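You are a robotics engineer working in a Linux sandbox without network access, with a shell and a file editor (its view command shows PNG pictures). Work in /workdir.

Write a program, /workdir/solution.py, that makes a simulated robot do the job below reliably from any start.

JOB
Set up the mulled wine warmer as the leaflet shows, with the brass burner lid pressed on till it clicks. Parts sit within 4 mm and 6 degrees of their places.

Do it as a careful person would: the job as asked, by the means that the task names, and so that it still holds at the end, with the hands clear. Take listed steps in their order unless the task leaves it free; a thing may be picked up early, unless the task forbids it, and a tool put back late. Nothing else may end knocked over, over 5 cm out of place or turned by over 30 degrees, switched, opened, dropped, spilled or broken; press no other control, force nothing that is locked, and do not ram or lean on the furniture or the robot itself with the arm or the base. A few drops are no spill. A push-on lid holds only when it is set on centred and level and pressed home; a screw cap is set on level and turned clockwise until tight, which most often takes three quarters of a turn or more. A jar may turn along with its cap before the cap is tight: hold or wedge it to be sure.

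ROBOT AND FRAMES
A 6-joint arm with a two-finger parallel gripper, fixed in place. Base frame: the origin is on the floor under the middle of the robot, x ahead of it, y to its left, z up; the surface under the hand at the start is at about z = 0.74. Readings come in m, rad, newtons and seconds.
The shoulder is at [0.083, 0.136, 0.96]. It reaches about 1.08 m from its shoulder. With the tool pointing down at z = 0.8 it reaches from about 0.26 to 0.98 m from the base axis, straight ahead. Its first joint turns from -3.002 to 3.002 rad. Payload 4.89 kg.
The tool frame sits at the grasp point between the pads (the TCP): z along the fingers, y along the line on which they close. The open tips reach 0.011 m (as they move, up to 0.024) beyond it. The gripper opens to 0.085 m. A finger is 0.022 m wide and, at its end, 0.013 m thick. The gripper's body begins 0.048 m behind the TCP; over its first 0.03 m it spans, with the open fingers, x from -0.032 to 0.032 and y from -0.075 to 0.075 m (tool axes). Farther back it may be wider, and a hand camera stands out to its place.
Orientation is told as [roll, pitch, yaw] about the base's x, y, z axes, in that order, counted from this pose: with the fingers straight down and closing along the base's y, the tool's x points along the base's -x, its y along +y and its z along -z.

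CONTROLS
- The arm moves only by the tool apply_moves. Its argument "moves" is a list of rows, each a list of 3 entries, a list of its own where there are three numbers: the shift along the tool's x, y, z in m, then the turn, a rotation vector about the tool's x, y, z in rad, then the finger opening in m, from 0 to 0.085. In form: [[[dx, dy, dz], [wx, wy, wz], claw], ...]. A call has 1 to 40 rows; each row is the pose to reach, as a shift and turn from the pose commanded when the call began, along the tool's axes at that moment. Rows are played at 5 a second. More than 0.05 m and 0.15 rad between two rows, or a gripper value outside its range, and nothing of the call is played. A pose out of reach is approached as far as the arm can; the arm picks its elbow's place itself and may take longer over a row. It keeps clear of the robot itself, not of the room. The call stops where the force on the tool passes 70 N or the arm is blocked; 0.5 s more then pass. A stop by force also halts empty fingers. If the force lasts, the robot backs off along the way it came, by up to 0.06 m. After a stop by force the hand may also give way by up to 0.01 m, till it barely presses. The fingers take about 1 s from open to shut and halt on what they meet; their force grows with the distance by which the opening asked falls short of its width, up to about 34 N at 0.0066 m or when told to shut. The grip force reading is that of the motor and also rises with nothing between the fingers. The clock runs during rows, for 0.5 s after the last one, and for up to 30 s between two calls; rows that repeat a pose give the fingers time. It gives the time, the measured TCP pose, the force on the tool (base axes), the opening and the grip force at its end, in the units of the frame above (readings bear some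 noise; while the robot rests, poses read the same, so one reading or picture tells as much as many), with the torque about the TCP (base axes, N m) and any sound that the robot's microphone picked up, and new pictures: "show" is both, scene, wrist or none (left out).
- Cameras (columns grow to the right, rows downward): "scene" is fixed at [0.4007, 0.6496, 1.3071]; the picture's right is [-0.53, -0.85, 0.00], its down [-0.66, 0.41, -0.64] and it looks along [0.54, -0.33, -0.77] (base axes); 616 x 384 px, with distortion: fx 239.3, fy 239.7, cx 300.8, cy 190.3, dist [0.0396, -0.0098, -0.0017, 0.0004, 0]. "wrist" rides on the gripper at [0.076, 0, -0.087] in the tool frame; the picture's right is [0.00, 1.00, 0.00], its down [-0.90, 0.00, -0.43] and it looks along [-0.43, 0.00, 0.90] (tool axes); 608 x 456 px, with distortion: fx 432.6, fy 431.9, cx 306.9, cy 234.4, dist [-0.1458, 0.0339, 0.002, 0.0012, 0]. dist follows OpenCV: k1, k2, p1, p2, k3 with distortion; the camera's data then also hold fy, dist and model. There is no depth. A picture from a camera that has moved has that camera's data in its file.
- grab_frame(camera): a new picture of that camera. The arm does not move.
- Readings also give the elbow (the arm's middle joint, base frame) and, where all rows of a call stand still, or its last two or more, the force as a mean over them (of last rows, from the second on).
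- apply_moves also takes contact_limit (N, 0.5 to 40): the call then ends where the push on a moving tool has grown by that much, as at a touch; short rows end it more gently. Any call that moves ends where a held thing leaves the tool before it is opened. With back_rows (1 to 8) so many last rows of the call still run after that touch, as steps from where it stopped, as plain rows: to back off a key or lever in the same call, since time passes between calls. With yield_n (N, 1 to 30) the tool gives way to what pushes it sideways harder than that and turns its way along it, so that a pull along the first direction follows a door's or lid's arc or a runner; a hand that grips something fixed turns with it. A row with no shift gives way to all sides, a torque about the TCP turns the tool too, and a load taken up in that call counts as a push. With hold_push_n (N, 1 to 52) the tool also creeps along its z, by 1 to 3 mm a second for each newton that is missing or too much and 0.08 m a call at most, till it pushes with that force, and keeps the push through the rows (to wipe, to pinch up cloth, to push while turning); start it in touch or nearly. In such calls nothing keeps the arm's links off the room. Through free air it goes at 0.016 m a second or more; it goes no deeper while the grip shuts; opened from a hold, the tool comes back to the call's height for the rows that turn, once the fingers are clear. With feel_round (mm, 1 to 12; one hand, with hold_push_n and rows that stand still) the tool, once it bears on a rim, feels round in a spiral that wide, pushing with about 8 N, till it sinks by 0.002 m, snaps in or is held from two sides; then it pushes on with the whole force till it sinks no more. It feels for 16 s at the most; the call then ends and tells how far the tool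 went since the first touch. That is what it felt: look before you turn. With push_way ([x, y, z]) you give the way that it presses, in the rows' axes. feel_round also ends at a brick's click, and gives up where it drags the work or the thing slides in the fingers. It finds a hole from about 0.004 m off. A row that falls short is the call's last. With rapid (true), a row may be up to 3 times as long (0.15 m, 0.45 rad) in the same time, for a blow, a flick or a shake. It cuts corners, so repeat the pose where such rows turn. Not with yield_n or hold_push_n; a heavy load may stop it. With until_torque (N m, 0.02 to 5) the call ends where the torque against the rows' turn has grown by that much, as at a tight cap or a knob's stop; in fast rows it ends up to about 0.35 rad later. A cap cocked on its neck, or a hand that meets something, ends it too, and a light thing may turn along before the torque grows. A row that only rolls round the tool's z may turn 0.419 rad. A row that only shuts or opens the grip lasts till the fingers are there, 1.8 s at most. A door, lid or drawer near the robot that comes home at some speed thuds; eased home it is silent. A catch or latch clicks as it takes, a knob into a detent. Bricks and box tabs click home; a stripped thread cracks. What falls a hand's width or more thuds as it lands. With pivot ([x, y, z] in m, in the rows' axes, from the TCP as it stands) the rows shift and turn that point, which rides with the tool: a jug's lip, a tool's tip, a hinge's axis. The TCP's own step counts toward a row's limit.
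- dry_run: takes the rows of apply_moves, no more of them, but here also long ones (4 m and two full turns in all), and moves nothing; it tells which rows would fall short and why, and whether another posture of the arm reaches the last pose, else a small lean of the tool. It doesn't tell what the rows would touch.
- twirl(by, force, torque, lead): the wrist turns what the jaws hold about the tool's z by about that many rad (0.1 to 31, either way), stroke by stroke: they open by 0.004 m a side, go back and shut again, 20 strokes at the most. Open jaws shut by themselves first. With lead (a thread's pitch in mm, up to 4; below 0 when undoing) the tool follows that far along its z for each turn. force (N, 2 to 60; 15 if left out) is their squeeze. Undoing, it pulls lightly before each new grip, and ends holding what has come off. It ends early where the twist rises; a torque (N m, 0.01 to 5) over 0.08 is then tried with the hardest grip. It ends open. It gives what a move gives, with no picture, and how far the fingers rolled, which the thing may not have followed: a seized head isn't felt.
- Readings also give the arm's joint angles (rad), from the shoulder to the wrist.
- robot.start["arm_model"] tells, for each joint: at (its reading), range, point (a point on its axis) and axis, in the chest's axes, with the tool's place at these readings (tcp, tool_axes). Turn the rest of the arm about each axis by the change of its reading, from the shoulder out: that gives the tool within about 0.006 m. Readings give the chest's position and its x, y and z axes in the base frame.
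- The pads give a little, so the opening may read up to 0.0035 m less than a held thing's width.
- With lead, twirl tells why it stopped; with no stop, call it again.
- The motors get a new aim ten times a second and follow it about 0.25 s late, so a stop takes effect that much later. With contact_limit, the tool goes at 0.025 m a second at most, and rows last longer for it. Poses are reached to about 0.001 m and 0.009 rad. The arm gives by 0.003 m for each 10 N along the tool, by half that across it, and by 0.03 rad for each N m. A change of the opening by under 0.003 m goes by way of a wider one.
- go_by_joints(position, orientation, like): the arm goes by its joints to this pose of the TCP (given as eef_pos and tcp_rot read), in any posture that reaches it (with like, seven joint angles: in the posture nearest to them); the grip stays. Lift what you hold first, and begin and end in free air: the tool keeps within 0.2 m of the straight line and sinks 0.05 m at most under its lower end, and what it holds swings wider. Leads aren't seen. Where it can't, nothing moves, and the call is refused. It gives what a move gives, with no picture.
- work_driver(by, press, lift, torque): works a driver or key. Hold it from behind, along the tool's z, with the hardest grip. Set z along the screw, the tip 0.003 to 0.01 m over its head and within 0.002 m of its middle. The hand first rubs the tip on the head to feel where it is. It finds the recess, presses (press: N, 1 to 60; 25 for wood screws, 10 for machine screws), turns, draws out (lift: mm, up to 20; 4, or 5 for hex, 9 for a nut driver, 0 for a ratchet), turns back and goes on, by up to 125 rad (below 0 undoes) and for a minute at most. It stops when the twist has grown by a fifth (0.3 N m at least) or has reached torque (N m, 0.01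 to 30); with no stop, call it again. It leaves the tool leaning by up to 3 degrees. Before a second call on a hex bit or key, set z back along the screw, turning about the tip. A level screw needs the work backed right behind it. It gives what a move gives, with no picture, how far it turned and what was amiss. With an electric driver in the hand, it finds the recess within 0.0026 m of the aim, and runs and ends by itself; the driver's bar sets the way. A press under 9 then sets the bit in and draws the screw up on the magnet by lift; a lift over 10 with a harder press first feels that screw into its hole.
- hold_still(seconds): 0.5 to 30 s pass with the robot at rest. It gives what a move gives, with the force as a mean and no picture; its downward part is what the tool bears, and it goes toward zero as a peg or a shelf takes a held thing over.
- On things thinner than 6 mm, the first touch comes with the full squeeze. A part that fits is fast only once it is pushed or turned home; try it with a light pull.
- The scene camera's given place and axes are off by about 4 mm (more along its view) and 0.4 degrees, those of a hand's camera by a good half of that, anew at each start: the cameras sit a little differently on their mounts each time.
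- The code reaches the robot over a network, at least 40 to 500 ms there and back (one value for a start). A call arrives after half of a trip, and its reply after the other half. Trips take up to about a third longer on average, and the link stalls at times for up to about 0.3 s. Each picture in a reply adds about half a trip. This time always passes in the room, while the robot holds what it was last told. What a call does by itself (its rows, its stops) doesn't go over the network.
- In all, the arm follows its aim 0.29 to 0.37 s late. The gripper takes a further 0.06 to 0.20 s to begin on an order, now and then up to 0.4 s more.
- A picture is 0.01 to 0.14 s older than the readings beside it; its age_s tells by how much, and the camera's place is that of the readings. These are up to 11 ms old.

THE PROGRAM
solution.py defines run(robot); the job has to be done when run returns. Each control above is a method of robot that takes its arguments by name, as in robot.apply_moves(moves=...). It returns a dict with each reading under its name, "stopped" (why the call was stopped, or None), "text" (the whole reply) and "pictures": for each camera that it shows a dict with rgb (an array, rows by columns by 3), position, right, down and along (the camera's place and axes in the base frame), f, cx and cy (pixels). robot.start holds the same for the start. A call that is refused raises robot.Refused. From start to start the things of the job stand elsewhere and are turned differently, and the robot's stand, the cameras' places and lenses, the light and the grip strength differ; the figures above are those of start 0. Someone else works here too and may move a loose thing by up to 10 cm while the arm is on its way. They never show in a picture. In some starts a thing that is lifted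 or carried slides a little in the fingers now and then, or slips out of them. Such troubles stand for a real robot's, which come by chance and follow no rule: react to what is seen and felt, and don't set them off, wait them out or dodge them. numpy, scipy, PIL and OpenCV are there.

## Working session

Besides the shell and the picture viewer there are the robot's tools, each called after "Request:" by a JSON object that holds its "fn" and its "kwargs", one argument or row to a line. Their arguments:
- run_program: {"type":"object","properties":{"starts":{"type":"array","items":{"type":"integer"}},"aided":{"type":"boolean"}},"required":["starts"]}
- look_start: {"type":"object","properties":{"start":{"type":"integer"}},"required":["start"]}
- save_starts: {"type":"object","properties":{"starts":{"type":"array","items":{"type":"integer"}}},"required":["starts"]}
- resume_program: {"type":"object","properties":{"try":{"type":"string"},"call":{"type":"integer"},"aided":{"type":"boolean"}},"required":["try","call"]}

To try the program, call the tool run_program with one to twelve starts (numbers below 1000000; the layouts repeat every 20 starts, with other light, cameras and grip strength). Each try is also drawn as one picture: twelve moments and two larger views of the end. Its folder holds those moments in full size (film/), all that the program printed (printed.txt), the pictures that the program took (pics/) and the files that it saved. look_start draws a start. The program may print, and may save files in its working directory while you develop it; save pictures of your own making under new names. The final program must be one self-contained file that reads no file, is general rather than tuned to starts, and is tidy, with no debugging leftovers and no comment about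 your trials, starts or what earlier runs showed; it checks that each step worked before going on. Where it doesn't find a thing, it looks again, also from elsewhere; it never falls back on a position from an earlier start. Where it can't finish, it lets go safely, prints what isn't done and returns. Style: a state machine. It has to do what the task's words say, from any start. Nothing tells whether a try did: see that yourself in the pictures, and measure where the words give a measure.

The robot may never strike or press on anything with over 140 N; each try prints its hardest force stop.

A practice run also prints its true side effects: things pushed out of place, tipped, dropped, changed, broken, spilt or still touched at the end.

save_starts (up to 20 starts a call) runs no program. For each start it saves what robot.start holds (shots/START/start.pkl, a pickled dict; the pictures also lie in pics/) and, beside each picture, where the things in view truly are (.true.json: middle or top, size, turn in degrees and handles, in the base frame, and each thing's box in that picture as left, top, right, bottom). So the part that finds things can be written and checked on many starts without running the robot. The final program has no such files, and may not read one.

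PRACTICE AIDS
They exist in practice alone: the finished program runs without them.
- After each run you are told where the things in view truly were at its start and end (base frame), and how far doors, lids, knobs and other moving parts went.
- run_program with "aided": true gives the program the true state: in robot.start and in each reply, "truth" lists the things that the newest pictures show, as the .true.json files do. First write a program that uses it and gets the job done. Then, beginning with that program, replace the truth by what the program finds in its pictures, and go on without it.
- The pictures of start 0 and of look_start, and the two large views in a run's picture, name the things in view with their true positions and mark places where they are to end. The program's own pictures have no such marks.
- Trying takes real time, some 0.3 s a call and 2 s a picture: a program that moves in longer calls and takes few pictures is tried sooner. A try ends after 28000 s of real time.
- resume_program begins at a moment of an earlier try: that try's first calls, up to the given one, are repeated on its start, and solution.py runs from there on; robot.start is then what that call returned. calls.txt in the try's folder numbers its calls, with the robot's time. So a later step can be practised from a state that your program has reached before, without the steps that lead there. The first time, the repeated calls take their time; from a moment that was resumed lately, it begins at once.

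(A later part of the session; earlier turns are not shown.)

```bash
cd /workdir && cat src/a_base.py src/b_arm.py src/c_shapes.py
```

```text
"""Sets up the mulled wine warmer in the order that its leaflet gives.

The fuel cup goes into the stand's ring, the burner lid is pressed onto the cup,
the kettle hangs in the forks, the spice basket goes into the kettle, the cradle
lies across the kettle and the sugar loaf stands in the cradle.

Things are found by fitting models of their shapes to the pictures. A state
machine (class Job) takes each part through look, grasp, carry, seat and check.
Lengths are in metres, angles in radians, poses are 4 x 4 matrices.
"""
from copy import copy
from dataclasses import dataclass, field
from heapq import heapify, heappop, heappush
from itertools import chain, islice, product

import cv2
import numpy as np
from scipy.ndimage import maximum_filter
from scipy.spatial.transform import Rotation

TABLE = 0.74
OPEN = 0.085
UP = np.array([0.0, 0.0, 1.0])
FINGERS_DOWN = np.diag([-1.0, 1.0, -1.0])


# ---------------------------------------------------------------- poses

def rigid(position=(0, 0, 0), rotation=None):
    pose = np.eye(4)
    pose[:3, 3] = position
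    if rotation is not None:
        pose[:3, :3] = rotation
    return pose


def turn(vector):
    return cv2.Rodrigues(np.array(vector, float))[0]


def rotvec(rotation):
    return Rotation.from_matrix(rotation).as_rotvec()


def level(position, yaw=0.0):
    return rigid(position, turn(yaw * UP))


def hand_at(position, yaw, lean=0.0):
    """The tool pointing down, its camera looking toward yaw; lean lifts the view."""
    return rigid(position, turn(yaw * UP) @ turn([0, -lean, 0]) @ FINGERS_DOWN)


def shifted(pose, by):
    return rigid(by) @ pose


def moved(pose, six):
    """A pose shifted along, and turned about, the base's axes."""
    return rigid(place(pose) + six[:3], turn(six[3:6]) @ pose[:3, :3])


def inverse(pose):
    return rigid(-pose[:3, :3].T @ pose[:3, 3], pose[:3, :3].T)


def apply(pose, points):
    return points @ pose[:3, :3].T + pose[:3, 3]


def place(pose):
    return pose[:3, 3].copy()


def yaw_of(pose):
    return np.arctan2(-pose[0, 1], pose[1, 1])


def tilt_of(pose):
    return np.arccos(np.clip(pose[2, 2], -1, 1))


def is_tipped(pose):
    return pose[2, 2] < 0.5


def is_lying(pose):
    return abs(pose[2, 2]) < 0.5


def lean_of(hand):
    return np.pi - tilt_of(hand)


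def wrap(angle, period=2 * np.pi):
    return (angle + period / 2) % period - period / 2


def bearing(point):
    return np.arctan2(point[1], point[0])


def heading(yaw):
    return np.array([np.cos(yaw), np.sin(yaw), 0.0])


def outline_of(points):
    return cv2.convexHull(np.float32(np.vstack(points)[:, :2]))


def beyond(outline, point):
    """How far a point lies outside an outline; below 0 inside it."""
    return -cv2.pointPolygonTest(outline, tuple(point[:2]), True)


def apart(a, b):
    """Distance between points, seen from above."""
    return np.linalg.norm(np.subtract(a, b)[..., :2], axis=-1)


# ---------------------------------------------------------------- the arm

ARM_AXIS = np.array([0.06, 0.0, 0.96])      # the first joint's axis, at the shoulder's height
ARM_LENGTH = 0.817                          # upper arm and forearm together
ROLL = 2.7                                  # how far the wrist is rolled at most, either way


def arm_bearing(point):
    """Direction of the arm's plane with the wrist at a point: the wrist is offset from it."""
    return bearing(point - ARM_AXIS) - np.arcsin(0.134 / max(apart(point, ARM_AXIS), 0.2))


def wrist_joints(pose):
    """The middles of the wrist's three housings, from the hand to the forearm."""
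    last = place(pose) - 0.242 * pose[:3, 2]
    left = heading(arm_bearing(last) + np.pi / 2)
    back = np.cross(left, pose[:3, 2])
    middle = last + 0.1 * back / np.linalg.norm(back)
    return last, middle, middle - 0.127 * left


def wrist_roll(pose):
    last, middle, _ = wrist_joints(pose)
    return bearing((middle - last) @ pose[:3, :3])


def stretch(pose):
    """How far the arm is stretched out; 1 with the elbow straight."""
    return np.linalg.norm(wrist_joints(pose)[2] - ARM_AXIS) / ARM_LENGTH


def cramp(pose):
    """How much too near to the robot the hand or the wrist is."""
    return max(0.0, 0.24 - apart(place(pose), ARM_AXIS),
               0.225 + 0.06 * lean_of(pose) - apart(wrist_joints(pose)[1], ARM_AXIS))


def reachable(pose):
    return (stretch(pose) < 0.985 and not cramp(pose) and abs(wrist_roll(pose)) < ROLL
            and min(joint[2] for joint in wrist_joints(pose)) > TABLE + 0.09)


def within_reach(pose):
    """The pose, rolled back and moved toward or away from the robot if the arm needs that."""
    outward = heading(bearing(place(pose) - ARM_AXIS))
    for _ in range(5):
        shift = cramp(pose) - max(0.0, stretch(pose) - 0.985) * ARM_LENGTH
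        if not shift:
            break
        pose = shifted(pose, shift * outward)
    roll = wrist_roll(pose)
    return pose @ level(0 * UP, roll - np.clip(roll, -ROLL - 0.15, ROLL + 0.15))


def path(start, goal, step=0.035, swing=0.13):
    """Poses along a straight line; the wrist rolls the way that stays inside its range."""
    yaws = [arm_bearing(place(pose)) + wrist_roll(pose) for pose in (start, goal)]
    leans = [turn(-yaw * UP) @ pose[:3, :3] for yaw, pose in zip(yaws, (start, goal))]
    lean = rotvec(leans[1] @ leans[0].T)
    shift, spin = place(goal) - place(start), yaws[1] - yaws[0]
    count = max(1, int(np.ceil(max(np.linalg.norm(shift) / step, np.linalg.norm(spin * UP + lean) / swing))))
    return [rigid(place(start) + t * shift, turn((yaws[0] + t * spin) * UP) @ turn(t * lean) @ leans[0])
            for t in np.arange(1, count + 1) / count]


def through(start, corners, *steps):
    """Poses along straight lines from one corner to the next."""
    poses = [start]
    for corner in corners:
        if np.abs(corner - poses[-1]).max() > 1e-4:
            poses += path(poses[-1], corner, *steps)
    return poses[1:] or poses


class Arm:
    """Moves the tool to poses in the base frame and keeps track of the commanded pose."""

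    ROWS = 40

    def __init__(self, robot):
        self.robot = robot
        self.reading = robot.start
        self.aim = self.pose
        self.claw = OPEN
        self.heard = ""

    @property
    def pose(self):
        rotation = Rotation.from_euler("xyz", self.reading["tcp_rot"]).as_matrix()
        return rigid(self.reading["eef_pos"], rotation @ FINGERS_DOWN)

    @property
    def opening(self):
        return self.reading["opening"]

    @property
    def holds(self):
        return self.opening > 0.002 and self.reading["grip_force"] > 1.0

    def rows(self, poses):
        steps = [inverse(self.aim) @ pose for pose in poses]
        return [[place(s).tolist(), rotvec(s[:3, :3]).tolist(), float(self.claw)] for s in steps]

    def can_play(self, poses):
        """Asks, without moving, whether the arm would get through the poses."""
        some = poses[::-int(np.ceil(len(poses) / self.ROWS))][::-1]
        try:
            return "would fall short" not in self.robot.dry_run(moves=self.rows(some))["text"]
        except self.robot.Refused:
            return False

    def play(self, poses, **options):
        """Plays the poses; tells whether the tool got to the last one without a stop."""
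        for first in range(0, len(poses), self.ROWS):
            chunk = poses[first:first + self.ROWS]
            self.reading = self.robot.apply_moves(moves=self.rows(chunk), **options)
            self.heard += self.reading.get("heard") or ""
            self.aim = chunk[-1]
            left = inverse(self.aim) @ self.pose
            strayed = np.linalg.norm(place(left)) > 0.015 or np.linalg.norm(rotvec(left[:3, :3])) > 0.08
            if self.reading["stopped"] or "short by" in self.reading["text"] or strayed:
                self.aim = self.pose
                return False
        return True

    def move(self, goal, step=0.035, **options):
        poses = path(self.aim, goal, step)
        return self.play(poses + poses[-1:], **options)

    def land(self, goal, **options):
        """Moves to a pose and corrects what the readings show to be left over."""
        done = self.move(goal, **options)
        for _ in range(4):
            shift, spin = place(goal) - place(self.pose), rotvec(goal[:3, :3] @ self.pose[:3, :3].T)
            if not done or (np.abs(shift).max() < 0.0005 and np.abs(spin).max() < 0.005):
                break
            done = self.move(moved(self.aim, 0.8 * np.concatenate([shift, spin])))
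        return done

    def lift(self, height, step=0.02, **options):
        return self.move(shifted(self.aim, height * UP), step, **options)

    def grip(self, claw):
        self.claw = claw
        return self.play([self.aim] * 2)

    def unload(self):
        """Eases off a downward push."""
        for _ in range(6):
            push = self.reading["ft_force"][2]
            if push > 2.5:
                self.lift(0.00025 * push + 0.0005, 0.004)
            self.aim = self.pose

    def take_posture(self, base, shoulder, elbow):
        """Goes to these angles of the first three joints, with the fingers down."""
        like, model = [base, shoulder, 0.0, elbow, shoulder + elbow, np.pi / 2, 0.0], self.robot.start["arm_model"]
        pose = rigid(self.reading["chest position"], np.transpose(self.reading["chest axes"]))
        for point, axis, angle in zip(model["point"], model["axis"], np.subtract(like, model["at"])):
            pose = pose @ rigid(point, turn(angle * np.array(axis))) @ inverse(rigid(point))
        self.reading = self.robot.go_by_joints(position=apply(pose, np.array(model["tcp"])).tolist(),
                                               orientation=[0.0, 0.0, wrap(base)], like=like)
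        self.aim = self.pose

    def unfold(self):
        """Swings an arm that is bent over backward up, over and round to face its work."""
        base, shoulder = self.reading["joint angles"][:2]
        if shoulder < -0.8:
            facing = float(np.clip(arm_bearing(place(self.pose)), -1.1, 1.1))
            self.take_posture(base, -1.3, 1.1)
            for angle in np.linspace(base, facing, 3):
                self.take_posture(float(angle), -0.1, 1.1)
            self.take_posture(facing, -0.1, 1.55)


# ---------------------------------------------------------------- shapes
# A shape's frame is at the middle of its underside, z up, x along its length.

def circle(radius, z, count=40):
    angles = np.arange(count) * 2 * np.pi / count
    return np.column_stack([radius * np.cos(angles), radius * np.sin(angles), np.full(count, z)])


def lathe(*profile):
    """A convex round body from (radius, z) pairs."""
    return np.vstack([circle(radius, z, 48) for radius, z in profile])


def box(xs, ys, zs):
    return np.array([[x, y, z] for x in xs for y in ys for z in zs], float)


def both_ends(points):
    return [points, points * [-1, -1, 1]]


def facing(direction, cone):
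    """Says from where a mark can be seen: within this many degrees of a direction."""
    return np.cos(np.radians(cone)) * direction / np.linalg.norm(direction, axis=-1, keepdims=True)


ABOVE, BELOW, ANYWHERE = facing(UP, 75), facing(-UP, 75), 0 * UP
OUTSIDE = facing(circle(1.0, 0.0, 600), 70)     # for each point of a rim on an outer wall


def edge(points, tangents, contrast, seen_from):
    """An edge has a row for each point: place, tangent, from where it is seen, contrast."""
    return np.column_stack([*np.broadcast_arrays(points, tangents, seen_from), np.full(len(points), contrast)])


def rim(radius, z, seen_from=ABOVE, contrast=0):
    points = circle(radius, z, 600)
    return edge(points, np.cross(UP, points) / radius, contrast, seen_from)


def ridge(start, end, contrast=0, seen_from=ABOVE):
    start, end = np.array(start, float), np.array(end, float)
    points = start + np.outer((np.arange(60) + 0.5) / 60, end - start)
    return edge(points, (end - start) / np.linalg.norm(end - start), contrast, seen_from)


@dataclass(eq=False)
class Shape:
    pieces: list                                    # convex bodies, as their corners
    edges: list = field(default_factory=list)       # edges that show inside the outline
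    paint: list = field(default_factory=list)       # (colour, points that have it, from where)
    period: float = 0.0                             # turn after which it looks the same; 0: round
    core: "Shape" = None                            # what looks the same at any turn
    core_offset: float = 0.006                      # how far the core may be found from the middle
    contrast: int = 0                               # -1: darker than what is around it
    fine: list = field(default_factory=list)        # edges that only a close view shows
    lying: list = field(default_factory=list)       # edges that stand in for a faint outline when it lies
    walls: list = None                              # the convex bodies of a thing that is hollow
    tipped: tuple = ()                              # tilts at which it may come to rest after a fall

    @property
    def corners(self):
        return np.vstack(self.pieces)

    def bottom(self, pose):
        return apply(pose, self.corners)[:, 2].min()

    def swung(self, pose, rotation):
        """A pose turned about the shape's middle."""
        middle = rigid(apply(pose, self.corners[:, 2].max() / 2 * UP))
        return middle @ rigid(rotation=turn(rotation)) @ inverse(middle) @ pose

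    def resting(self, tilt, z=TABLE):
        """Its pose over the origin, tipped by an angle and lying on a level plane."""
        pose = rigid(rotation=turn([0, tilt, 0]))
        corners = apply(pose, self.corners)
        return shifted(pose, [-corners[:, 0].mean(), 0.0, z - corners[:, 2].min()])


def make_stand():
    plate = np.vstack([circle(radius, z, 24) + [x, y, 0] for radius, z in ((0.0198, 0), (0.0198, 0.009), (0.019, 0.01))
                       for x in (-0.08, 0.08) for y in (-0.04, 0.04)])
    pieces, thickness = [plate], (0.0793, 0.0847)
    for outline in ([(0.0258, 0.01), (0.0136, 0.0495)], [(0.0136, 0.0495), (0.0136, 0.1257)],
                    [(0.0136, 0.1257), (0.0207, 0.1423), (0.0207, 0.15)]):
        pieces += both_ends(np.vstack([box(thickness, (-y, y), [z]) for y, z in outline]))
    prong = [(0.0133, 0.15), (0.0207, 0.15), (0.0207, 0.17), (0.017, 0.17), (0.0133, 0.162)]
    for side in (-1, 1):
        pieces += both_ends(np.vstack([box(thickness, [side * y], [z]) for y, z in prong]))
    dark = ("dark", np.vstack([circle(0.05, 0.01, 12), circle(0.036, 0.01, 8)]), ANYWHERE)
    core = Shape([], paint=[dark, ("light", circle(0.125, 0.0, 16), ANYWHERE)])
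    return Shape(pieces, paint=[dark], period=np.pi, core=core, core_offset=0.04, contrast=-1)


def make_kettle():
    body = lathe((0.055, 0.0), (0.059, 0.004), (0.06, 0.08))
    arm = box((0.059, 0.088), (-0.012, 0.012), (0.077, 0.08))
    block = np.vstack([box((0.0874, 0.1197), (-0.0114, 0.0114), (0.074, 0.0868)),
                       box((0.0897, 0.1174), (-0.0136, 0.0136), (0.074, 0.0868)),
                       box((0.0897, 0.1174), (-0.0114, 0.0114), (0.0717, 0.089))])
    lip = rim(0.058, 0.08)
    sides = [ridge((end * 0.061, y, 0.08), (end * 0.083, y, 0.08)) for end in (-1, 1) for y in (-0.012, 0.012)]
    wall = circle(0.059, 0.08, 24)
    handles = both_ends(np.vstack([box((0.066, 0.074), (-0.005, 0.005), [0.08]),
                                   box((0.097, 0.11), (-0.005, 0.005), [0.089])]))
    ends = [*both_ends(arm), *both_ends(block)]
    staves = [np.vstack([circle(radius, z, 20)[[k - 1, k]] for radius in (0.058, 0.0605) for z in (0.0, 0.08)])
              for k in range(20)]
    core = Shape([body], [lip], [("copper", wall, ANYWHERE)])
    paint = [("warm", np.vstack([wall, *handles]), ANYWHERE)]
    return Shape([body, *ends], [lip, rim(0.06, 0.08), *sides], paint, np.pi, core, 0.009,
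                 walls=[lathe((0.058, 0.0), (0.058, 0.004)), *staves, *ends])


def make_cradle():
    ring = lathe((0.0269, 0.0), (0.0276, 0.0173))
    strip = box((-0.0853, 0.0853), (-0.0117, 0.0117), (0.0, 0.0033))
    rims = [rim(0.0275, 0.017), rim(0.0238, 0.016)]
    steel = ("plain", circle(0.014, 0.003, 8), ANYWHERE)
    slots = [ridge((x + side * 0.0014, -0.013, 0.0037), (x + side * 0.0014, 0.013, 0.0037), side)
             for x in (-0.012, 0.0, 0.012) for side in (-1, 1)]
    return Shape([ring, strip], rims + slots, [steel], np.pi, Shape([ring], rims, [steel]), tipped=(np.pi,))


def on_leaflet(points):
    """Points given across and up the leaflet's face, which leans back."""
    across, up = np.array(points, float).T
    return np.column_stack([across - 0.134, up * 0.5, up * 0.866])


def make_leaflet():
    """Its frame is on its lower edge, under the dark picture "from above"."""
    board = on_leaflet([(x, y) for x in (-0.21, 0.21) for y in (0.0, 0.305)])
    foot = box((-0.344, 0.076), (0.0, 0.193), [0.0])
    frame = [ridge(*on_leaflet(ends), 0, ANYWHERE) for ends in (
        [(0.09, 0.02), (0.178, 0.02)], [(0.09, 0.079), (0.178, 0.079)],
        [(0.084, 0.024), (0.084, 0.04)], [(0.184, 0.024), (0.184, 0.04)])]
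    ink = on_leaflet([(x, y) for x in (0.092, 0.176) for y in (0.028, 0.036, 0.064, 0.072)]
                     + [(-0.016, 0.028), (0.016, 0.025), (-0.154, 0.209), (-0.122, 0.2)])
    paper = on_leaflet([(x, y) for x in (-0.18, -0.09, -0.05, 0.05) for y in (0.025, 0.05, 0.07)])
    pot = on_leaflet([(-0.006, 0.047), (0.006, 0.047), (-0.137, 0.137)])
    core = Shape([], paint=[("dark", circle(0.042, 0.043, 16), ANYWHERE),
                            ("light", circle(0.075, 0.043, 12), ANYWHERE)])
    paint = [("dark", ink, ANYWHERE), ("light", paper, ANYWHERE), ("copper", pot, ANYWHERE)]
    return Shape([np.vstack([board, foot])], frame, paint, 2 * np.pi, core, 0.04)


def make_cup():
    edges = [rim(0.024, 0.0344), rim(0.0208, 0.0344), rim(0.0225, 0.0, BELOW)]
    bead = [rim(0.0242, 0.0272, OUTSIDE, -1), rim(0.0242, 0.0292, OUTSIDE, 1)]
    paint = [("blue", circle(0.012, 0.032, 8), ABOVE), ("plain", circle(0.012, 0.0, 8), BELOW)]
    return Shape([lathe((0.0225, 0.0), (0.0242, 0.0015), (0.0242, 0.0344))], edges, paint,
                 fine=bead, tipped=(np.pi / 2, np.pi))


def make_lid():
    return Shape([lathe((0.0274, 0.0), (0.0274, 0.0104)), lathe((0.016, 0.01), (0.016, 0.022))],
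                 [rim(0.0107, 0.0224), rim(0.0245, 0.0, BELOW)],
                 [("brass", circle(0.022, 0.01, 12), ANYWHERE)], tipped=(np.pi,))


def make_basket():
    pieces = [lathe((0.019, 0.0), (0.0197, 0.004), (0.0197, 0.05)), lathe((0.02, 0.05), (0.02, 0.0583))]
    edges = [rim(0.0168, 0.0583), rim(0.019, 0.0, BELOW)]
    band = [rim(0.02, 0.0583, OUTSIDE), rim(0.02, 0.0488, OUTSIDE, -1), rim(0.02, 0.0507, OUTSIDE, 1)]
    seam = [rim(0.02, 0.049, OUTSIDE, 1), rim(0.02, 0.0506, OUTSIDE, -1)]
    side = facing(heading(np.pi), 50)
    paint = [("copper", circle(0.011, 0.055, 10), ABOVE), ("plain", circle(0.0205, 0.058, 12), ANYWHERE),
             ("plain", circle(0.011, 0.0, 10), BELOW),
             ("pierced", box([-0.016], (-0.013, 0.0, 0.013), (0.011, 0.027, 0.043)), side),
             ("unpierced", np.vstack([box([0.0], (-0.028, 0.028), (0.015, 0.04)),
                                      box([-0.018], (-0.008, 0.008), (-0.003, 0.056))]), side)]
    return Shape(pieces, edges, paint, fine=band, lying=seam, tipped=(np.pi / 2, np.pi))


def make_loaf():
    return Shape([lathe((0.021, 0.0), (0.0228, 0.002), (0.0202, 0.05), (0.013, 0.092), (0.0046, 0.102))], [],
                 [("smooth", np.outer((0.01, 0.03, 0.05, 0.07, 0.085), UP), ANYWHERE)], tipped=(1.63,))


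SHAPES = {"stand": make_stand(), "leaflet": make_leaflet(), "kettle": make_kettle(), "cup": make_cup(),
          "lid": make_lid(), "basket": make_basket(), "cradle": make_cradle(), "loaf": make_loaf()}


def finger_pieces(opening):
    """The two fingers with their links, in the tool's frame."""
    half = opening / 2
    tip = 0.024 - 0.013 * (opening / OPEN) ** 2.3
    pad = box((-0.0115, 0.0115), (half, half + 0.014), (tip - 0.04, tip))
    link = box((-0.02, 0.02), (half, half + 0.036), (tip - 0.06, tip - 0.036))
    return both_ends(pad) + both_ends(link)
```

```bash
cd /workdir && cat src/d_vision.py src/e_finder.py
```

```text
# ---------------------------------------------------------------- pictures

def ramp(value, low, high):
    return np.clip((value - low) / (high - low), 0, 1).astype(np.float32)


def dottedness(grey):
    """For each pixel, how thick small dark dots lie around it."""
    shade = np.log(cv2.GaussianBlur(grey, (0, 0), 0.85) + 20)
    xx, yy, xy = (cv2.Sobel(shade, cv2.CV_32F, *order) / 4 for order in ((2, 0), (0, 2), (1, 1)))
    return cv2.GaussianBlur(np.maximum((xx + yy) / 2 - np.hypot((xx - yy) / 2, xy), 0), (0, 0), 3.5)


def nudge(six):
    return rigid(six[:3], turn(six[3:6]))


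class View:
    """A picture with its camera. mount is how far the camera sits from its stated place."""

    DIRECTIONS = 12

    def __init__(self, picture, mount=None, hand=None, opening=OPEN):
        axes = np.column_stack([picture["right"], picture["down"], picture["along"]])
        self.stated = rigid(picture["position"], Rotation.from_matrix(axes).as_matrix())
        self.mount = np.zeros(6) if mount is None else mount
        self.hand = hand
        self.focal = np.array([picture["f"], picture.get("fy", picture["f"])])
        self.centre = np.array([picture["cx"], picture["cy"]])
        self.dist = np.array(picture.get("dist", np.zeros(5)), float)
        self.rgb = np.asarray(picture["rgb"])[:, :, :3]
        self.size = np.array(self.rgb.shape[1::-1])
        self.blocked = self.mask([] if hand is None else [apply(hand, piece) for piece in finger_pieces(opening)])
        smooth = cv2.GaussianBlur(self.rgb.astype(np.float32), (0, 0), 0.8)
        self.slope = np.stack([cv2.Sobel(smooth, cv2.CV_32F, 1 - k, k, ksize=3) / 8 for k in (0, 1)])
        self.steepness = np.sqrt((self.slope ** 2).sum((0, 3)))
        self.noise = max(0.5, np.median(self.steepness[(self.blocked == 0) & (self.rgb.min(2) < 250)]))
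        self.maps = {}

    @property
    def pose(self):
        return self.stated @ nudge(self.mount)

    def from_hand(self):
        """The same picture with the tool's frame in place of the base's."""
        view = copy(self)
        view.stated, view.hand = inverse(self.hand) @ self.stated, np.eye(4)
        return view

    def flat(self, points, pose=None):
        """Undistorted picture coordinates of points, and their depth."""
        local = apply(inverse(self.pose if pose is None else pose), points)
        return local[..., :2] / np.maximum(local[..., 2:], 0.005), local[..., 2]

    def project(self, points, pose=None):
        flat, _ = self.flat(points, pose)
        x, y = flat[..., 0], flat[..., 1]
        k1, k2, p1, p2, k3 = self.dist
        r = np.minimum(x * x + y * y, 3.0)
        gain = 1 + r * (k1 + r * (k2 + r * k3))
        return self.centre + self.focal * np.stack([x * gain + 2 * p1 * x * y + p2 * (r + 2 * x * x),
                                                    y * gain + 2 * p2 * x * y + p1 * (r + 2 * y * y)], -1)

    def on_plane(self, pixels, z):
        """Where the pixels' rays meet a level plane; far off where they don't."""
        matrix = np.array([[self.focal[0], 0, self.centre[0]], [0, self.focal[1], self.centre[1]], [0, 0, 1]])
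        flat = cv2.undistortPoints(pixels.reshape(-1, 1, 2).astype(float), matrix, self.dist)[:, 0]
        rays = np.column_stack([flat, np.ones(len(flat))]) @ self.pose[:3, :3].T
        return place(self.pose) + rays * (z - self.pose[2, 3]) / np.minimum(rays[:, 2:], -0.01)

    def mask(self, pieces):
        mask = np.zeros(self.rgb.shape[:2], np.uint8)
        for piece in pieces:
            if self.flat(piece)[1].max() > 0.02:
                pixels = np.clip(self.project(piece), -3000, 3000).round().astype(np.int32)
                cv2.fillConvexPoly(mask, cv2.convexHull(pixels), 1)
        return cv2.dilate(mask, np.ones((7, 7), np.uint8))

    def past(self, pieces):
        """The same picture less what these bodies hide."""
        view = copy(self)
        view.blocked = self.blocked | self.mask(pieces)
        return view

    def index(self, pixels):
        """Rows and columns of pixels, and which of them can be seen."""
        whole = np.clip(pixels, 0, self.size - 1).round().astype(int)
        inside = ((pixels > 2) & (pixels < self.size - 3)).all(-1)
        return whole[..., 1], whole[..., 0], inside & (self.blocked[whole[..., 1], whole[..., 0]] == 0)

    def colour(self, name):
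        """For each pixel, from 0 to 1, how much it has this colour."""
        if name not in self.maps:
            rgb = cv2.GaussianBlur(self.rgb.astype(np.float32), (0, 0), 0.7)
            grey = rgb.mean(2)
            white = np.median(rgb[grey >= np.percentile(grey, 55)], axis=0)
            hue, saturation, value = cv2.split(cv2.cvtColor(rgb / white, cv2.COLOR_RGB2HSV))
            tinted = ramp(saturation, 0.22, 0.4) * ramp(value, 0.08, 0.16)
            light = ramp(value, 0.42, 0.58)
            edges = cv2.GaussianBlur(self.steepness, (0, 0), 1.5)
            pierced = ramp(dottedness(grey), 0.001, 0.003)
            self.maps.update(
                dark=(1 - light) * (1 - tinted * ramp(saturation, 0.4, 0.6)),
                light=light * (1 - tinted),
                plain=1 - ramp(saturation, 0.35, 0.55),
                smooth=ramp(value, 0.5, 0.7) * (1 - tinted) * (1 - ramp(edges - self.noise, 6, 14)),
                pierced=pierced * (1 - tinted),
                unpierced=1 - pierced,
                blue=ramp(saturation, 0.1, 0.25) * ramp(abs(hue - 205), 35, 20) * ramp(value, 0.2, 0.35),
                warm=ramp(saturation, 0.15, 0.35) * ramp(abs(hue - 33), 35, 27),
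                brass=tinted * ramp(abs(hue - 46), 16, 10),
                copper=tinted * ramp(abs(wrap(hue - 20, 360)), 22, 15))
        return self.maps[name]

    def edge_maps(self, slack):
        """For each direction and pixel, from 0 to 1: is an edge that faces this way near?"""
        if slack not in self.maps:
            gx, gy = self.slope
            xx, yy, xy = (gx * gx).sum(2), (gy * gy).sum(2), (gx * gy).sum(2)
            steep, facing = np.sqrt(xx + yy), 0.5 * np.arctan2(2 * xy, xx - yy)
            steep = np.maximum(steep - 0.7 * cv2.GaussianBlur(steep, (0, 0), 3) - self.noise, 0)
            strength = steep / (steep + 1.5 * self.noise + 0.5)
            disc = cv2.getStructuringElement(cv2.MORPH_ELLIPSE, (2 * slack + 1,) * 2)
            maps = np.stack([
                cv2.dilate(strength * np.maximum(np.cos(2 * (facing - k * np.pi / self.DIRECTIONS)), 0) ** 2, disc)
                for k in range(self.DIRECTIONS)])
            self.maps[slack] = maps - 0.5 * np.roll(maps, self.DIRECTIONS // 2, axis=0)
        return self.maps[slack]

    def nearest_edges(self, pixels, normals, reach, contrast):
        """How far along each normal the likeliest edge lies, and whether there is one."""
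        steps = np.arange(-reach - 0.5, reach + 0.75, 0.5)
        along = (pixels[:, None] + normals[:, None] * steps[:, None]).astype(np.float32)
        slope = np.stack([cv2.remap(part, along, None, cv2.INTER_CUBIC, borderMode=cv2.BORDER_REPLICATE)
                          for part in self.slope], -1)
        across = np.einsum("nsck,nk->nsc", slope, normals)
        steep = np.linalg.norm(across, axis=2)
        askew = np.linalg.norm(np.einsum("nsck,nk->nsc", slope, normals[:, ::-1] * [1, -1]), axis=2)
        middle = steep[:, 1:-1]
        peak = (middle >= steep[:, 2:]) & (middle > steep[:, :-2]) & (middle > 2.2 * self.noise)
        peak &= (askew[:, 1:-1] < 0.6 * middle) & (contrast[:, None] * across.sum(2)[:, 1:-1] <= 0)
        merit = peak * np.sqrt(middle) * np.exp(-0.5 * (steps[1:-1] / (0.6 * reach)) ** 2)
        best, each = merit.argmax(1) + 1, np.arange(len(pixels))
        before, at, after = (steep[each, best + k] for k in (-1, 0, 1))
        offset = steps[best] + 0.25 * (before - after) / np.minimum(before - 2 * at + after, -1e-6)
        return offset, merit.max(1) > 0


def pixel_size(view, point):
    return np.linalg.norm(point - place(view.pose)) / view.focal[0]


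def is_close(view, pose):
    return bool(pixel_size(view, place(pose)) < 0.00043)


def in_sight(view, pose, points, seen_from):
    """Which marks on a shape face the camera."""
    to_camera = apply(inverse(pose), place(view.pose)) - points
    return (seen_from * (to_camera / np.linalg.norm(to_camera, axis=-1, keepdims=True) - seen_from)).sum(-1) >= 0


def paint_in_sight(view, shape, pose):
    return [(name, apply(pose, points)) for name, points, seen_from in shape.paint
            if in_sight(view, pose, points.mean(0), seen_from)]


def trace(view, shape, pose, spacing=4.0):
    """The shape's outline and inner edges as this view has them.

    Gives points in the shape's frame, their pixels, their normals in the picture
    (outward on the outline) and the contrast to be expected at each.
    """
    hulls = []
    for piece in shape.pieces:
        flat = view.flat(apply(pose, piece))[0] * view.focal
        order = cv2.convexHull(flat.astype(np.float32), returnPoints=False)[:, 0]
        if len(order) > 2:
            hulls.append((piece[order], flat[order]))
    runs = []
    for corners, flat in hulls:
        sides = np.roll(corners, -1, 0) - corners
        lengths = np.linalg.norm(np.roll(flat, -1, 0) - flat, axis=1)
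        ends = np.cumsum(lengths)
        marks = np.arange(spacing / 2, ends[-1], max(spacing, ends[-1] / 400))
        side = np.searchsorted(ends, marks)
        points = corners[side] + sides[side] * (1 - (ends[side] - marks) / lengths[side])[:, None]
        seen = view.flat(apply(pose, points))[0] * view.focal
        free = np.ones(len(points), bool)
        for _, other in hulls:
            if other is not flat:
                way = np.roll(other, -1, 0) - other
                way /= np.linalg.norm(way, axis=1, keepdims=True) + 1e-9
                to = seen[:, None] - other
                free &= (way[:, 0] * to[..., 1] - way[:, 1] * to[..., 0]).min(1) < -0.7
        tangents = sides[side] / np.linalg.norm(sides[side], axis=1, keepdims=True)
        runs.append(edge(points, tangents, shape.contrast, ANYWHERE)[free])
    for line in shape.edges + (shape.lying if is_lying(pose) else shape.fine * is_close(view, pose)):
        pitch = np.linalg.norm(np.diff(view.flat(apply(pose, line[:, :3]))[0] * view.focal, axis=0), axis=1).mean()
        line = line[::max(1, round(spacing / max(pitch, 0.01)))]
        runs.append(line[in_sight(view, pose, line[:, :3], line[:, 6:9])])
    runs = np.vstack(runs + [np.zeros((0, 10))])
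    pixels = view.project(apply(pose, runs[:, :3]))
    way = view.project(apply(pose, runs[:, :3] + 1e-4 * runs[:, 3:6])) - pixels
    normals = way[:, ::-1] * [1, -1] / (np.linalg.norm(way, axis=1, keepdims=True) + 1e-12)
    return runs[:, :3], pixels, normals, runs[:, 9]


def seen_mean(values, seen):
    """Mean over the last axis of what can be seen; less where under 70 % can."""
    return (values * seen).sum(-1) / np.maximum(seen.sum(-1), 0.7 * seen.shape[-1])


def paint_scores(view, shape, pose, shifts):
    scores, paint = np.ones(len(shifts)), paint_in_sight(view, shape, pose)
    for name, points in paint:
        rows, columns, seen = view.index(view.project(points + shifts[:, None]))
        scores *= np.maximum(seen_mean(view.colour(name)[rows, columns], seen), 0.02) ** (1 / len(paint))
    return scores


def scan(view, shape, pose, shifts, slack, most=70):
    """How well edges and colours agree with the shape at each shift from a pose."""
    paint = paint_scores(view, shape, pose, shifts)
    likely = paint > 0.25
    if not likely.any():
        return 0 * paint
    points, _, normals, _ = trace(view, shape, pose)
    if not len(points):
        return paint
    keep = np.linspace(0, len(points) - 1, min(most, len(points))).astype(int)
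    facing = np.round(np.arctan2(normals[keep, 1], normals[keep, 0]) / np.pi * View.DIRECTIONS).astype(int)
    rows, columns, seen = view.index(view.project(apply(pose, points[keep]) + shifts[likely, None]))
    scores = np.zeros(len(shifts))
    scores[likely] = seen_mean(view.edge_maps(slack)[facing % View.DIRECTIONS, rows, columns], seen)
    return scores * (0.3 + 0.7 * paint)


def grid(reach, step):
    ticks = np.arange(-round(reach / step), round(reach / step) + 1) * step
    return box(ticks, ticks, [0.0])


def search_near(view, shape, pose, reach, swing=np.pi):
    """The best pose within a reach and a turn about the vertical from a given one."""
    pixel = pixel_size(view, place(pose))
    step = max(2.5 * pixel, reach / 9)
    slack = int(np.clip(round(0.6 * step / pixel), 1, 6))
    shifts, yaws = grid(reach, step), [0.0]
    if shape.period:
        swing = min(swing, shape.period / 2)
        yaw_step = np.clip(1.6 * step / np.abs(shape.corners[:, 0]).max(), 0.03, 0.15)
        yaws = np.arange(-swing, swing + 1e-6, yaw_step)
    best = (-1.0, pose)
    for yaw in yaws:
        turned = rigid(place(pose), turn(yaw * UP) @ pose[:3, :3])
        scores = scan(view, shape, turned, shifts, slack)
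        if scores.max() > best[0]:
            best = (scores.max(), shifted(turned, shifts[scores.argmax()]))
    return best[1]


def candidates(view, shape, rests, allowed, count):
    """The likeliest poses in the whole picture for a shape in one of these poses, shifted about."""
    core, tile = shape.core or shape, 24
    stride = 5 if view.pose[2, 3] - rests[0][2, 3] < 0.42 and view.hand is not None else 3
    columns, rows = np.meshgrid(*[np.arange(0, size, stride) for size in view.size])
    places = view.on_plane(np.stack([columns, rows], -1), rests[0][2, 3]).reshape(*rows.shape, 3)
    usable = allowed(places) & (np.linalg.norm(places - place(view.pose), axis=2) < 1.6)
    shifts, scores = places * [1, 1, 0], np.zeros((*rows.shape, len(rests)))
    for top in range(0, rows.shape[0], tile):
        for left in range(0, rows.shape[1], tile):
            part = np.s_[top:top + tile, left:left + tile]
            spots = shifts[part][usable[part]]
            if len(spots):
                middle = spots.mean(0)
                scores[part][usable[part]] = np.transpose(
                    [scan(view, core, shifted(rest, middle), spots - middle, (stride + 1) // 2, 50) for rest in rests])
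    found, best = [], scores.max(2)
    peaks = (best == maximum_filter(best, 5)) & (best > 0.1)
    ranked = sorted(zip(best[peaks], shifts[peaks], scores[peaks].argmax(1)), key=lambda peak: -peak[0])
    for score, spot, number in ranked:
        pose = shifted(rests[number], spot)
        if all(apart(place(pose), place(other)) > max(0.02, shape.core_offset) for _, other in found):
            found.append((score, pose))
            if len(found) == count:
                break
    return found


ON_TABLE = (0.02, 0.02, 1e-5, 1e-5, 1e-5, 0.3)
PERCHED = (0.02, 0.02, 0.01, 0.2, 0.2, 0.3)
IN_PLACE = (0.005, 0.005, 1e-5, 1e-5, 1e-5, 0.003)
PINCHED = (0.0003, 0.0002, 0.001, 0.003, 0.005, 0.012)
HANGING = (0.003, 0.003, 0.003, 0.04, 0.04, 0.04)
MOUNT_SPREAD = np.array([0.002, 0.002, 0.004, 0.005, 0.005, 0.005])


def fit(items, spread=ON_TABLE, reaches=(5, 3, 2, 2), mount=None):
    """Refines the poses of (shape, pose, views) items on the edges in their views.

    spread is how far each pose may be off (shift, turn). With mount, the place of
    the camera that took the views is refined too.
    """
    spreads = np.concatenate([spread] * len(items) + [MOUNT_SPREAD] * (mount is not None))
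    values = np.zeros(len(spreads))
    if mount is not None:
        values[-6:] = mount

    def misses(values, matches):
        result = []
        for number, view, points, targets, normals in matches:
            camera = view.pose if mount is None else view.stated @ nudge(values[-6:])
            pose = moved(items[number][1], values[6 * number:])
            result.append(((view.project(apply(pose, points), camera) - targets) * normals).sum(1))
        return np.concatenate(result)

    for reach in reaches:
        matches = []
        for number, (shape, pose, views) in enumerate(items):
            for view in views:
                points, pixels, normals, contrast = trace(view, shape, moved(pose, values[6 * number:]))
                seen = np.flatnonzero(view.index(pixels)[2])
                if len(seen):
                    offset, found = view.nearest_edges(pixels[seen], normals[seen], reach, contrast[seen])
                    seen, offset = seen[found], offset[found, None]
                    matches.append((number, view, points[seen], pixels[seen] + offset * normals[seen], normals[seen]))
        if not matches:
            break
        miss = misses(values, matches)
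        slopes = np.column_stack([(misses(values + 1e-5 * unit, matches) - miss) / 1e-5 * size
                                  for unit, size in zip(np.eye(len(values)), spreads)])
        change = np.zeros(len(values))
        for width in reach * np.array([1.0, 0.5, 0.3, 0.25, 0.25]):
            weights = 0.5 / (1 + ((miss + slopes @ change) / width) ** 2)
            change = -np.linalg.solve(slopes.T @ (slopes * weights[:, None]) + np.eye(len(values)),
                                      slopes.T @ (weights * miss) + values / spreads)
        values += change * spreads
        if mount is not None:
            mount[:] = values[-6:]
    return [moved(pose, values[6 * number:]) for number, (_, pose, _) in enumerate(items)]


def agreement(view, shape, pose, colours=False):
    """The share of the shape's edges that the view bears out, and from 0 to 1 whether enough of them are in sight.

    With colours, the share is less for wrong ones; close up, glare makes them useless.
    """
    _, pixels, normals, contrast = trace(view, shape, pose)
    seen = view.index(pixels)[2]
    if seen.sum() < 12:
        return 0.0, 0.0
    slack = 1.4 if is_close(view, pose) else 1.0
    offset, found = view.nearest_edges(pixels[seen], normals[seen], round(2 * slack), contrast[seen])
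    edges = (found * ramp(abs(offset), 1.6 * slack, 0.7 * slack)).mean()
    if shape.lying and is_lying(pose):
        edges /= 0.8
    for name, points in paint_in_sight(view, shape, pose) if colours and not is_close(view, pose) else []:
        rows, columns, shown = view.index(view.project(points))
        edges *= ramp(view.colour(name)[rows, columns][shown].mean(), 0.0, 0.6) if shown.any() else 0.8
    return edges, max(ramp(seen.mean(), 0.2, 0.7), ramp(seen.sum(), 40, 130))


# ---------------------------------------------------------------- finding things

CERTAIN = 0.85      # a score that ends a search
SURE = 0.7          # one that tells a thing from others at a distance
SEEN = 0.55         # one that confirms it where it is expected
HINT = 0.4          # one that is worth a closer look


@dataclass
class Sighting:
    pose: np.ndarray
    score: float = 0.0


def settle(shape, pose, views, spread=ON_TABLE, reaches=(5, 3, 2, 2), colours=False):
    """Fits a shape from a guess and scores it on the two views that show it best."""
    pose, = fit([(shape, pose, views)], spread, reaches)
    rated = sorted((agreement(view, shape, pose, colours) for view in views), key=np.prod)
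    scores, weights = np.transpose(rated[-2:])
    return Sighting(pose, float(scores @ weights / max(1.0, weights.sum())))


def travelled(name, before, after):
    """How far a thing has gone between two poses, at its foot or at its ends."""
    shape = SHAPES[name]
    spin = abs(wrap(yaw_of(after) - yaw_of(before), shape.period)) if shape.period else 0.0
    axis = np.outer([0.0, shape.corners[:, 2].max()], UP)
    return max(*np.linalg.norm(apply(after, axis) - apply(before, axis), axis=1), 0.1 * spin)


def on_table(shape, pose):
    return any(np.abs(shape.resting(tilt)[2, 2:] - pose[2, 2:]).max() < 2e-4 for tilt in (0.0, *shape.tipped))


def freedom(shape, pose):
    """How a thing that was seen in this pose may be off it."""
    return ON_TABLE if on_table(shape, pose) else PERCHED


def best_of(sightings, enough):
    """The first sighting that is good enough, else the best one."""
    best = None
    for sighting in sightings:
        if best is None or sighting.score > best.score:
            best = sighting
        if best.score >= enough:
            break
    return best


def sightings_in(views, shape, allowed, tilt=0.0, z=TABLE, spread=ON_TABLE, toward=None):
    """Fits a shape that rests on a level plane at the likely places in these views, the likeliest first."""
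    rest = shape.resting(tilt, z) if tilt else level(z * UP)
    rests = [level(0 * UP, yaw) @ rest for yaw in np.radians(np.arange(0, 360, 15 if is_lying(rest) else 360))]
    guesses = [(rank, -score, view, pose) for view in views
               for rank, (score, pose) in enumerate(candidates(view, shape, rests, allowed, 4))]
    for _, _, view, pose in sorted(guesses, key=lambda guess: guess[:2]):
        if is_lying(pose):
            poses = [search_near(view, shape, shape.swung(pose, (end + by) * UP), shape.core_offset)
                     for end in (0.0, np.pi) for by in (0.0, -0.13, 0.13)]
        elif toward is None:
            poses = [search_near(view, shape, pose, shape.core_offset)]
        else:
            pose = level(place(pose), bearing(place(pose) - toward) - np.pi / 2)
            poses = [search_near(view, shape, pose, shape.core_offset, 1.4)]
        first = best_of((settle(shape, pose, [view], spread, colours=True) for pose in poses), 1.0)
        if first.score > 0.3 and allowed(place(first.pose)):
            yield settle(shape, first.pose, views, spread, (4, 2, 2), colours=True)


def sightings_askew(views, shape, pose):
    """Fits a shape that is tilted from a pose, this way and that."""
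    for tilt, way in [(0.0, 0.0), *product((0.25, 0.5, 0.8), np.arange(8) * np.pi / 4)]:
        guess = shape.swung(pose, tilt * heading(way))
        guess = shifted(guess, (shape.bottom(pose) - shape.bottom(guess)) * UP)
        found = settle(shape, guess, views, PERCHED, (12, 8, 5, 3, 2, 2), colours=True)
        if shape.bottom(found.pose) > TABLE - 0.003:
            yield found


def sightings_near(view, shape, pose, spread, allowed=lambda spots: True):
    """Fits a shape where it was last and, failing that, in wider and wider circles round that place."""
    yield settle(shape, pose, [view], spread)
    yield (near := settle(shape, search_near(view, shape, pose, 0.02, 0.3), [view], spread, colours=True))
    if near.score < SEEN:
        tilt = min((0.0, *shape.tipped), key=lambda tilt: abs(tilt - tilt_of(pose)))
        z = TABLE if on_table(shape, pose) else shape.bottom(pose)
        yield from sightings_in([view], shape, lambda spots: allowed(spots) & (apart(spots, place(pose)) < 0.16),
                                tilt, z, spread)


def after_slide(view, shape, pose, down):
    """The pose of a pinched part that may have slid down."""
    guesses = [shifted(pose, by * down) for by in np.arange(-0.006, 0.0121, 0.0015)]
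    found = best_of((settle(shape, guess, [view], PINCHED, (3, 2, 2)) for guess in guesses), 1.0)
    slid = (place(found.pose) - place(pose)) @ down
    return shifted(pose, slid * down) if found.score > SEEN and abs(slid) > 0.0015 else pose


def after_swing(view, shape, pose):
    """The pose of a part that hangs from its wall."""
    found = settle(shape, pose, [view], HANGING, (4, 3, 2, 2))
    if found.score < SURE:
        guesses = [nudge([0, 0, by, 0, swing, 0]) @ pose for swing in (0, 0.2, -0.2) for by in (0, 0.008)]
        others = (settle(shape, guess, [view], HANGING, (20, 13, 8, 5, 3, 2, 2)) for guess in guesses)
        other = best_of(others, SURE + 0.05)
        found = other if other.score > found.score + 0.1 else found
    return found.pose if found.score > HINT else pose


def after_spin(view, shape, pose):
    """The pose of a held part that may have turned about its own axis."""
    guesses = [pose @ level(0 * UP, spin) for spin in sorted(np.arange(-12, 13) * 0.02, key=abs)]
    found = best_of((settle(shape, guess, [view], PINCHED, (4, 3, 2)) for guess in guesses), CERTAIN)
    spin = yaw_of(inverse(pose) @ found.pose)
    return pose @ level(0 * UP, spin) if found.score > SEEN and abs(spin) > 0.012 else pose
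```

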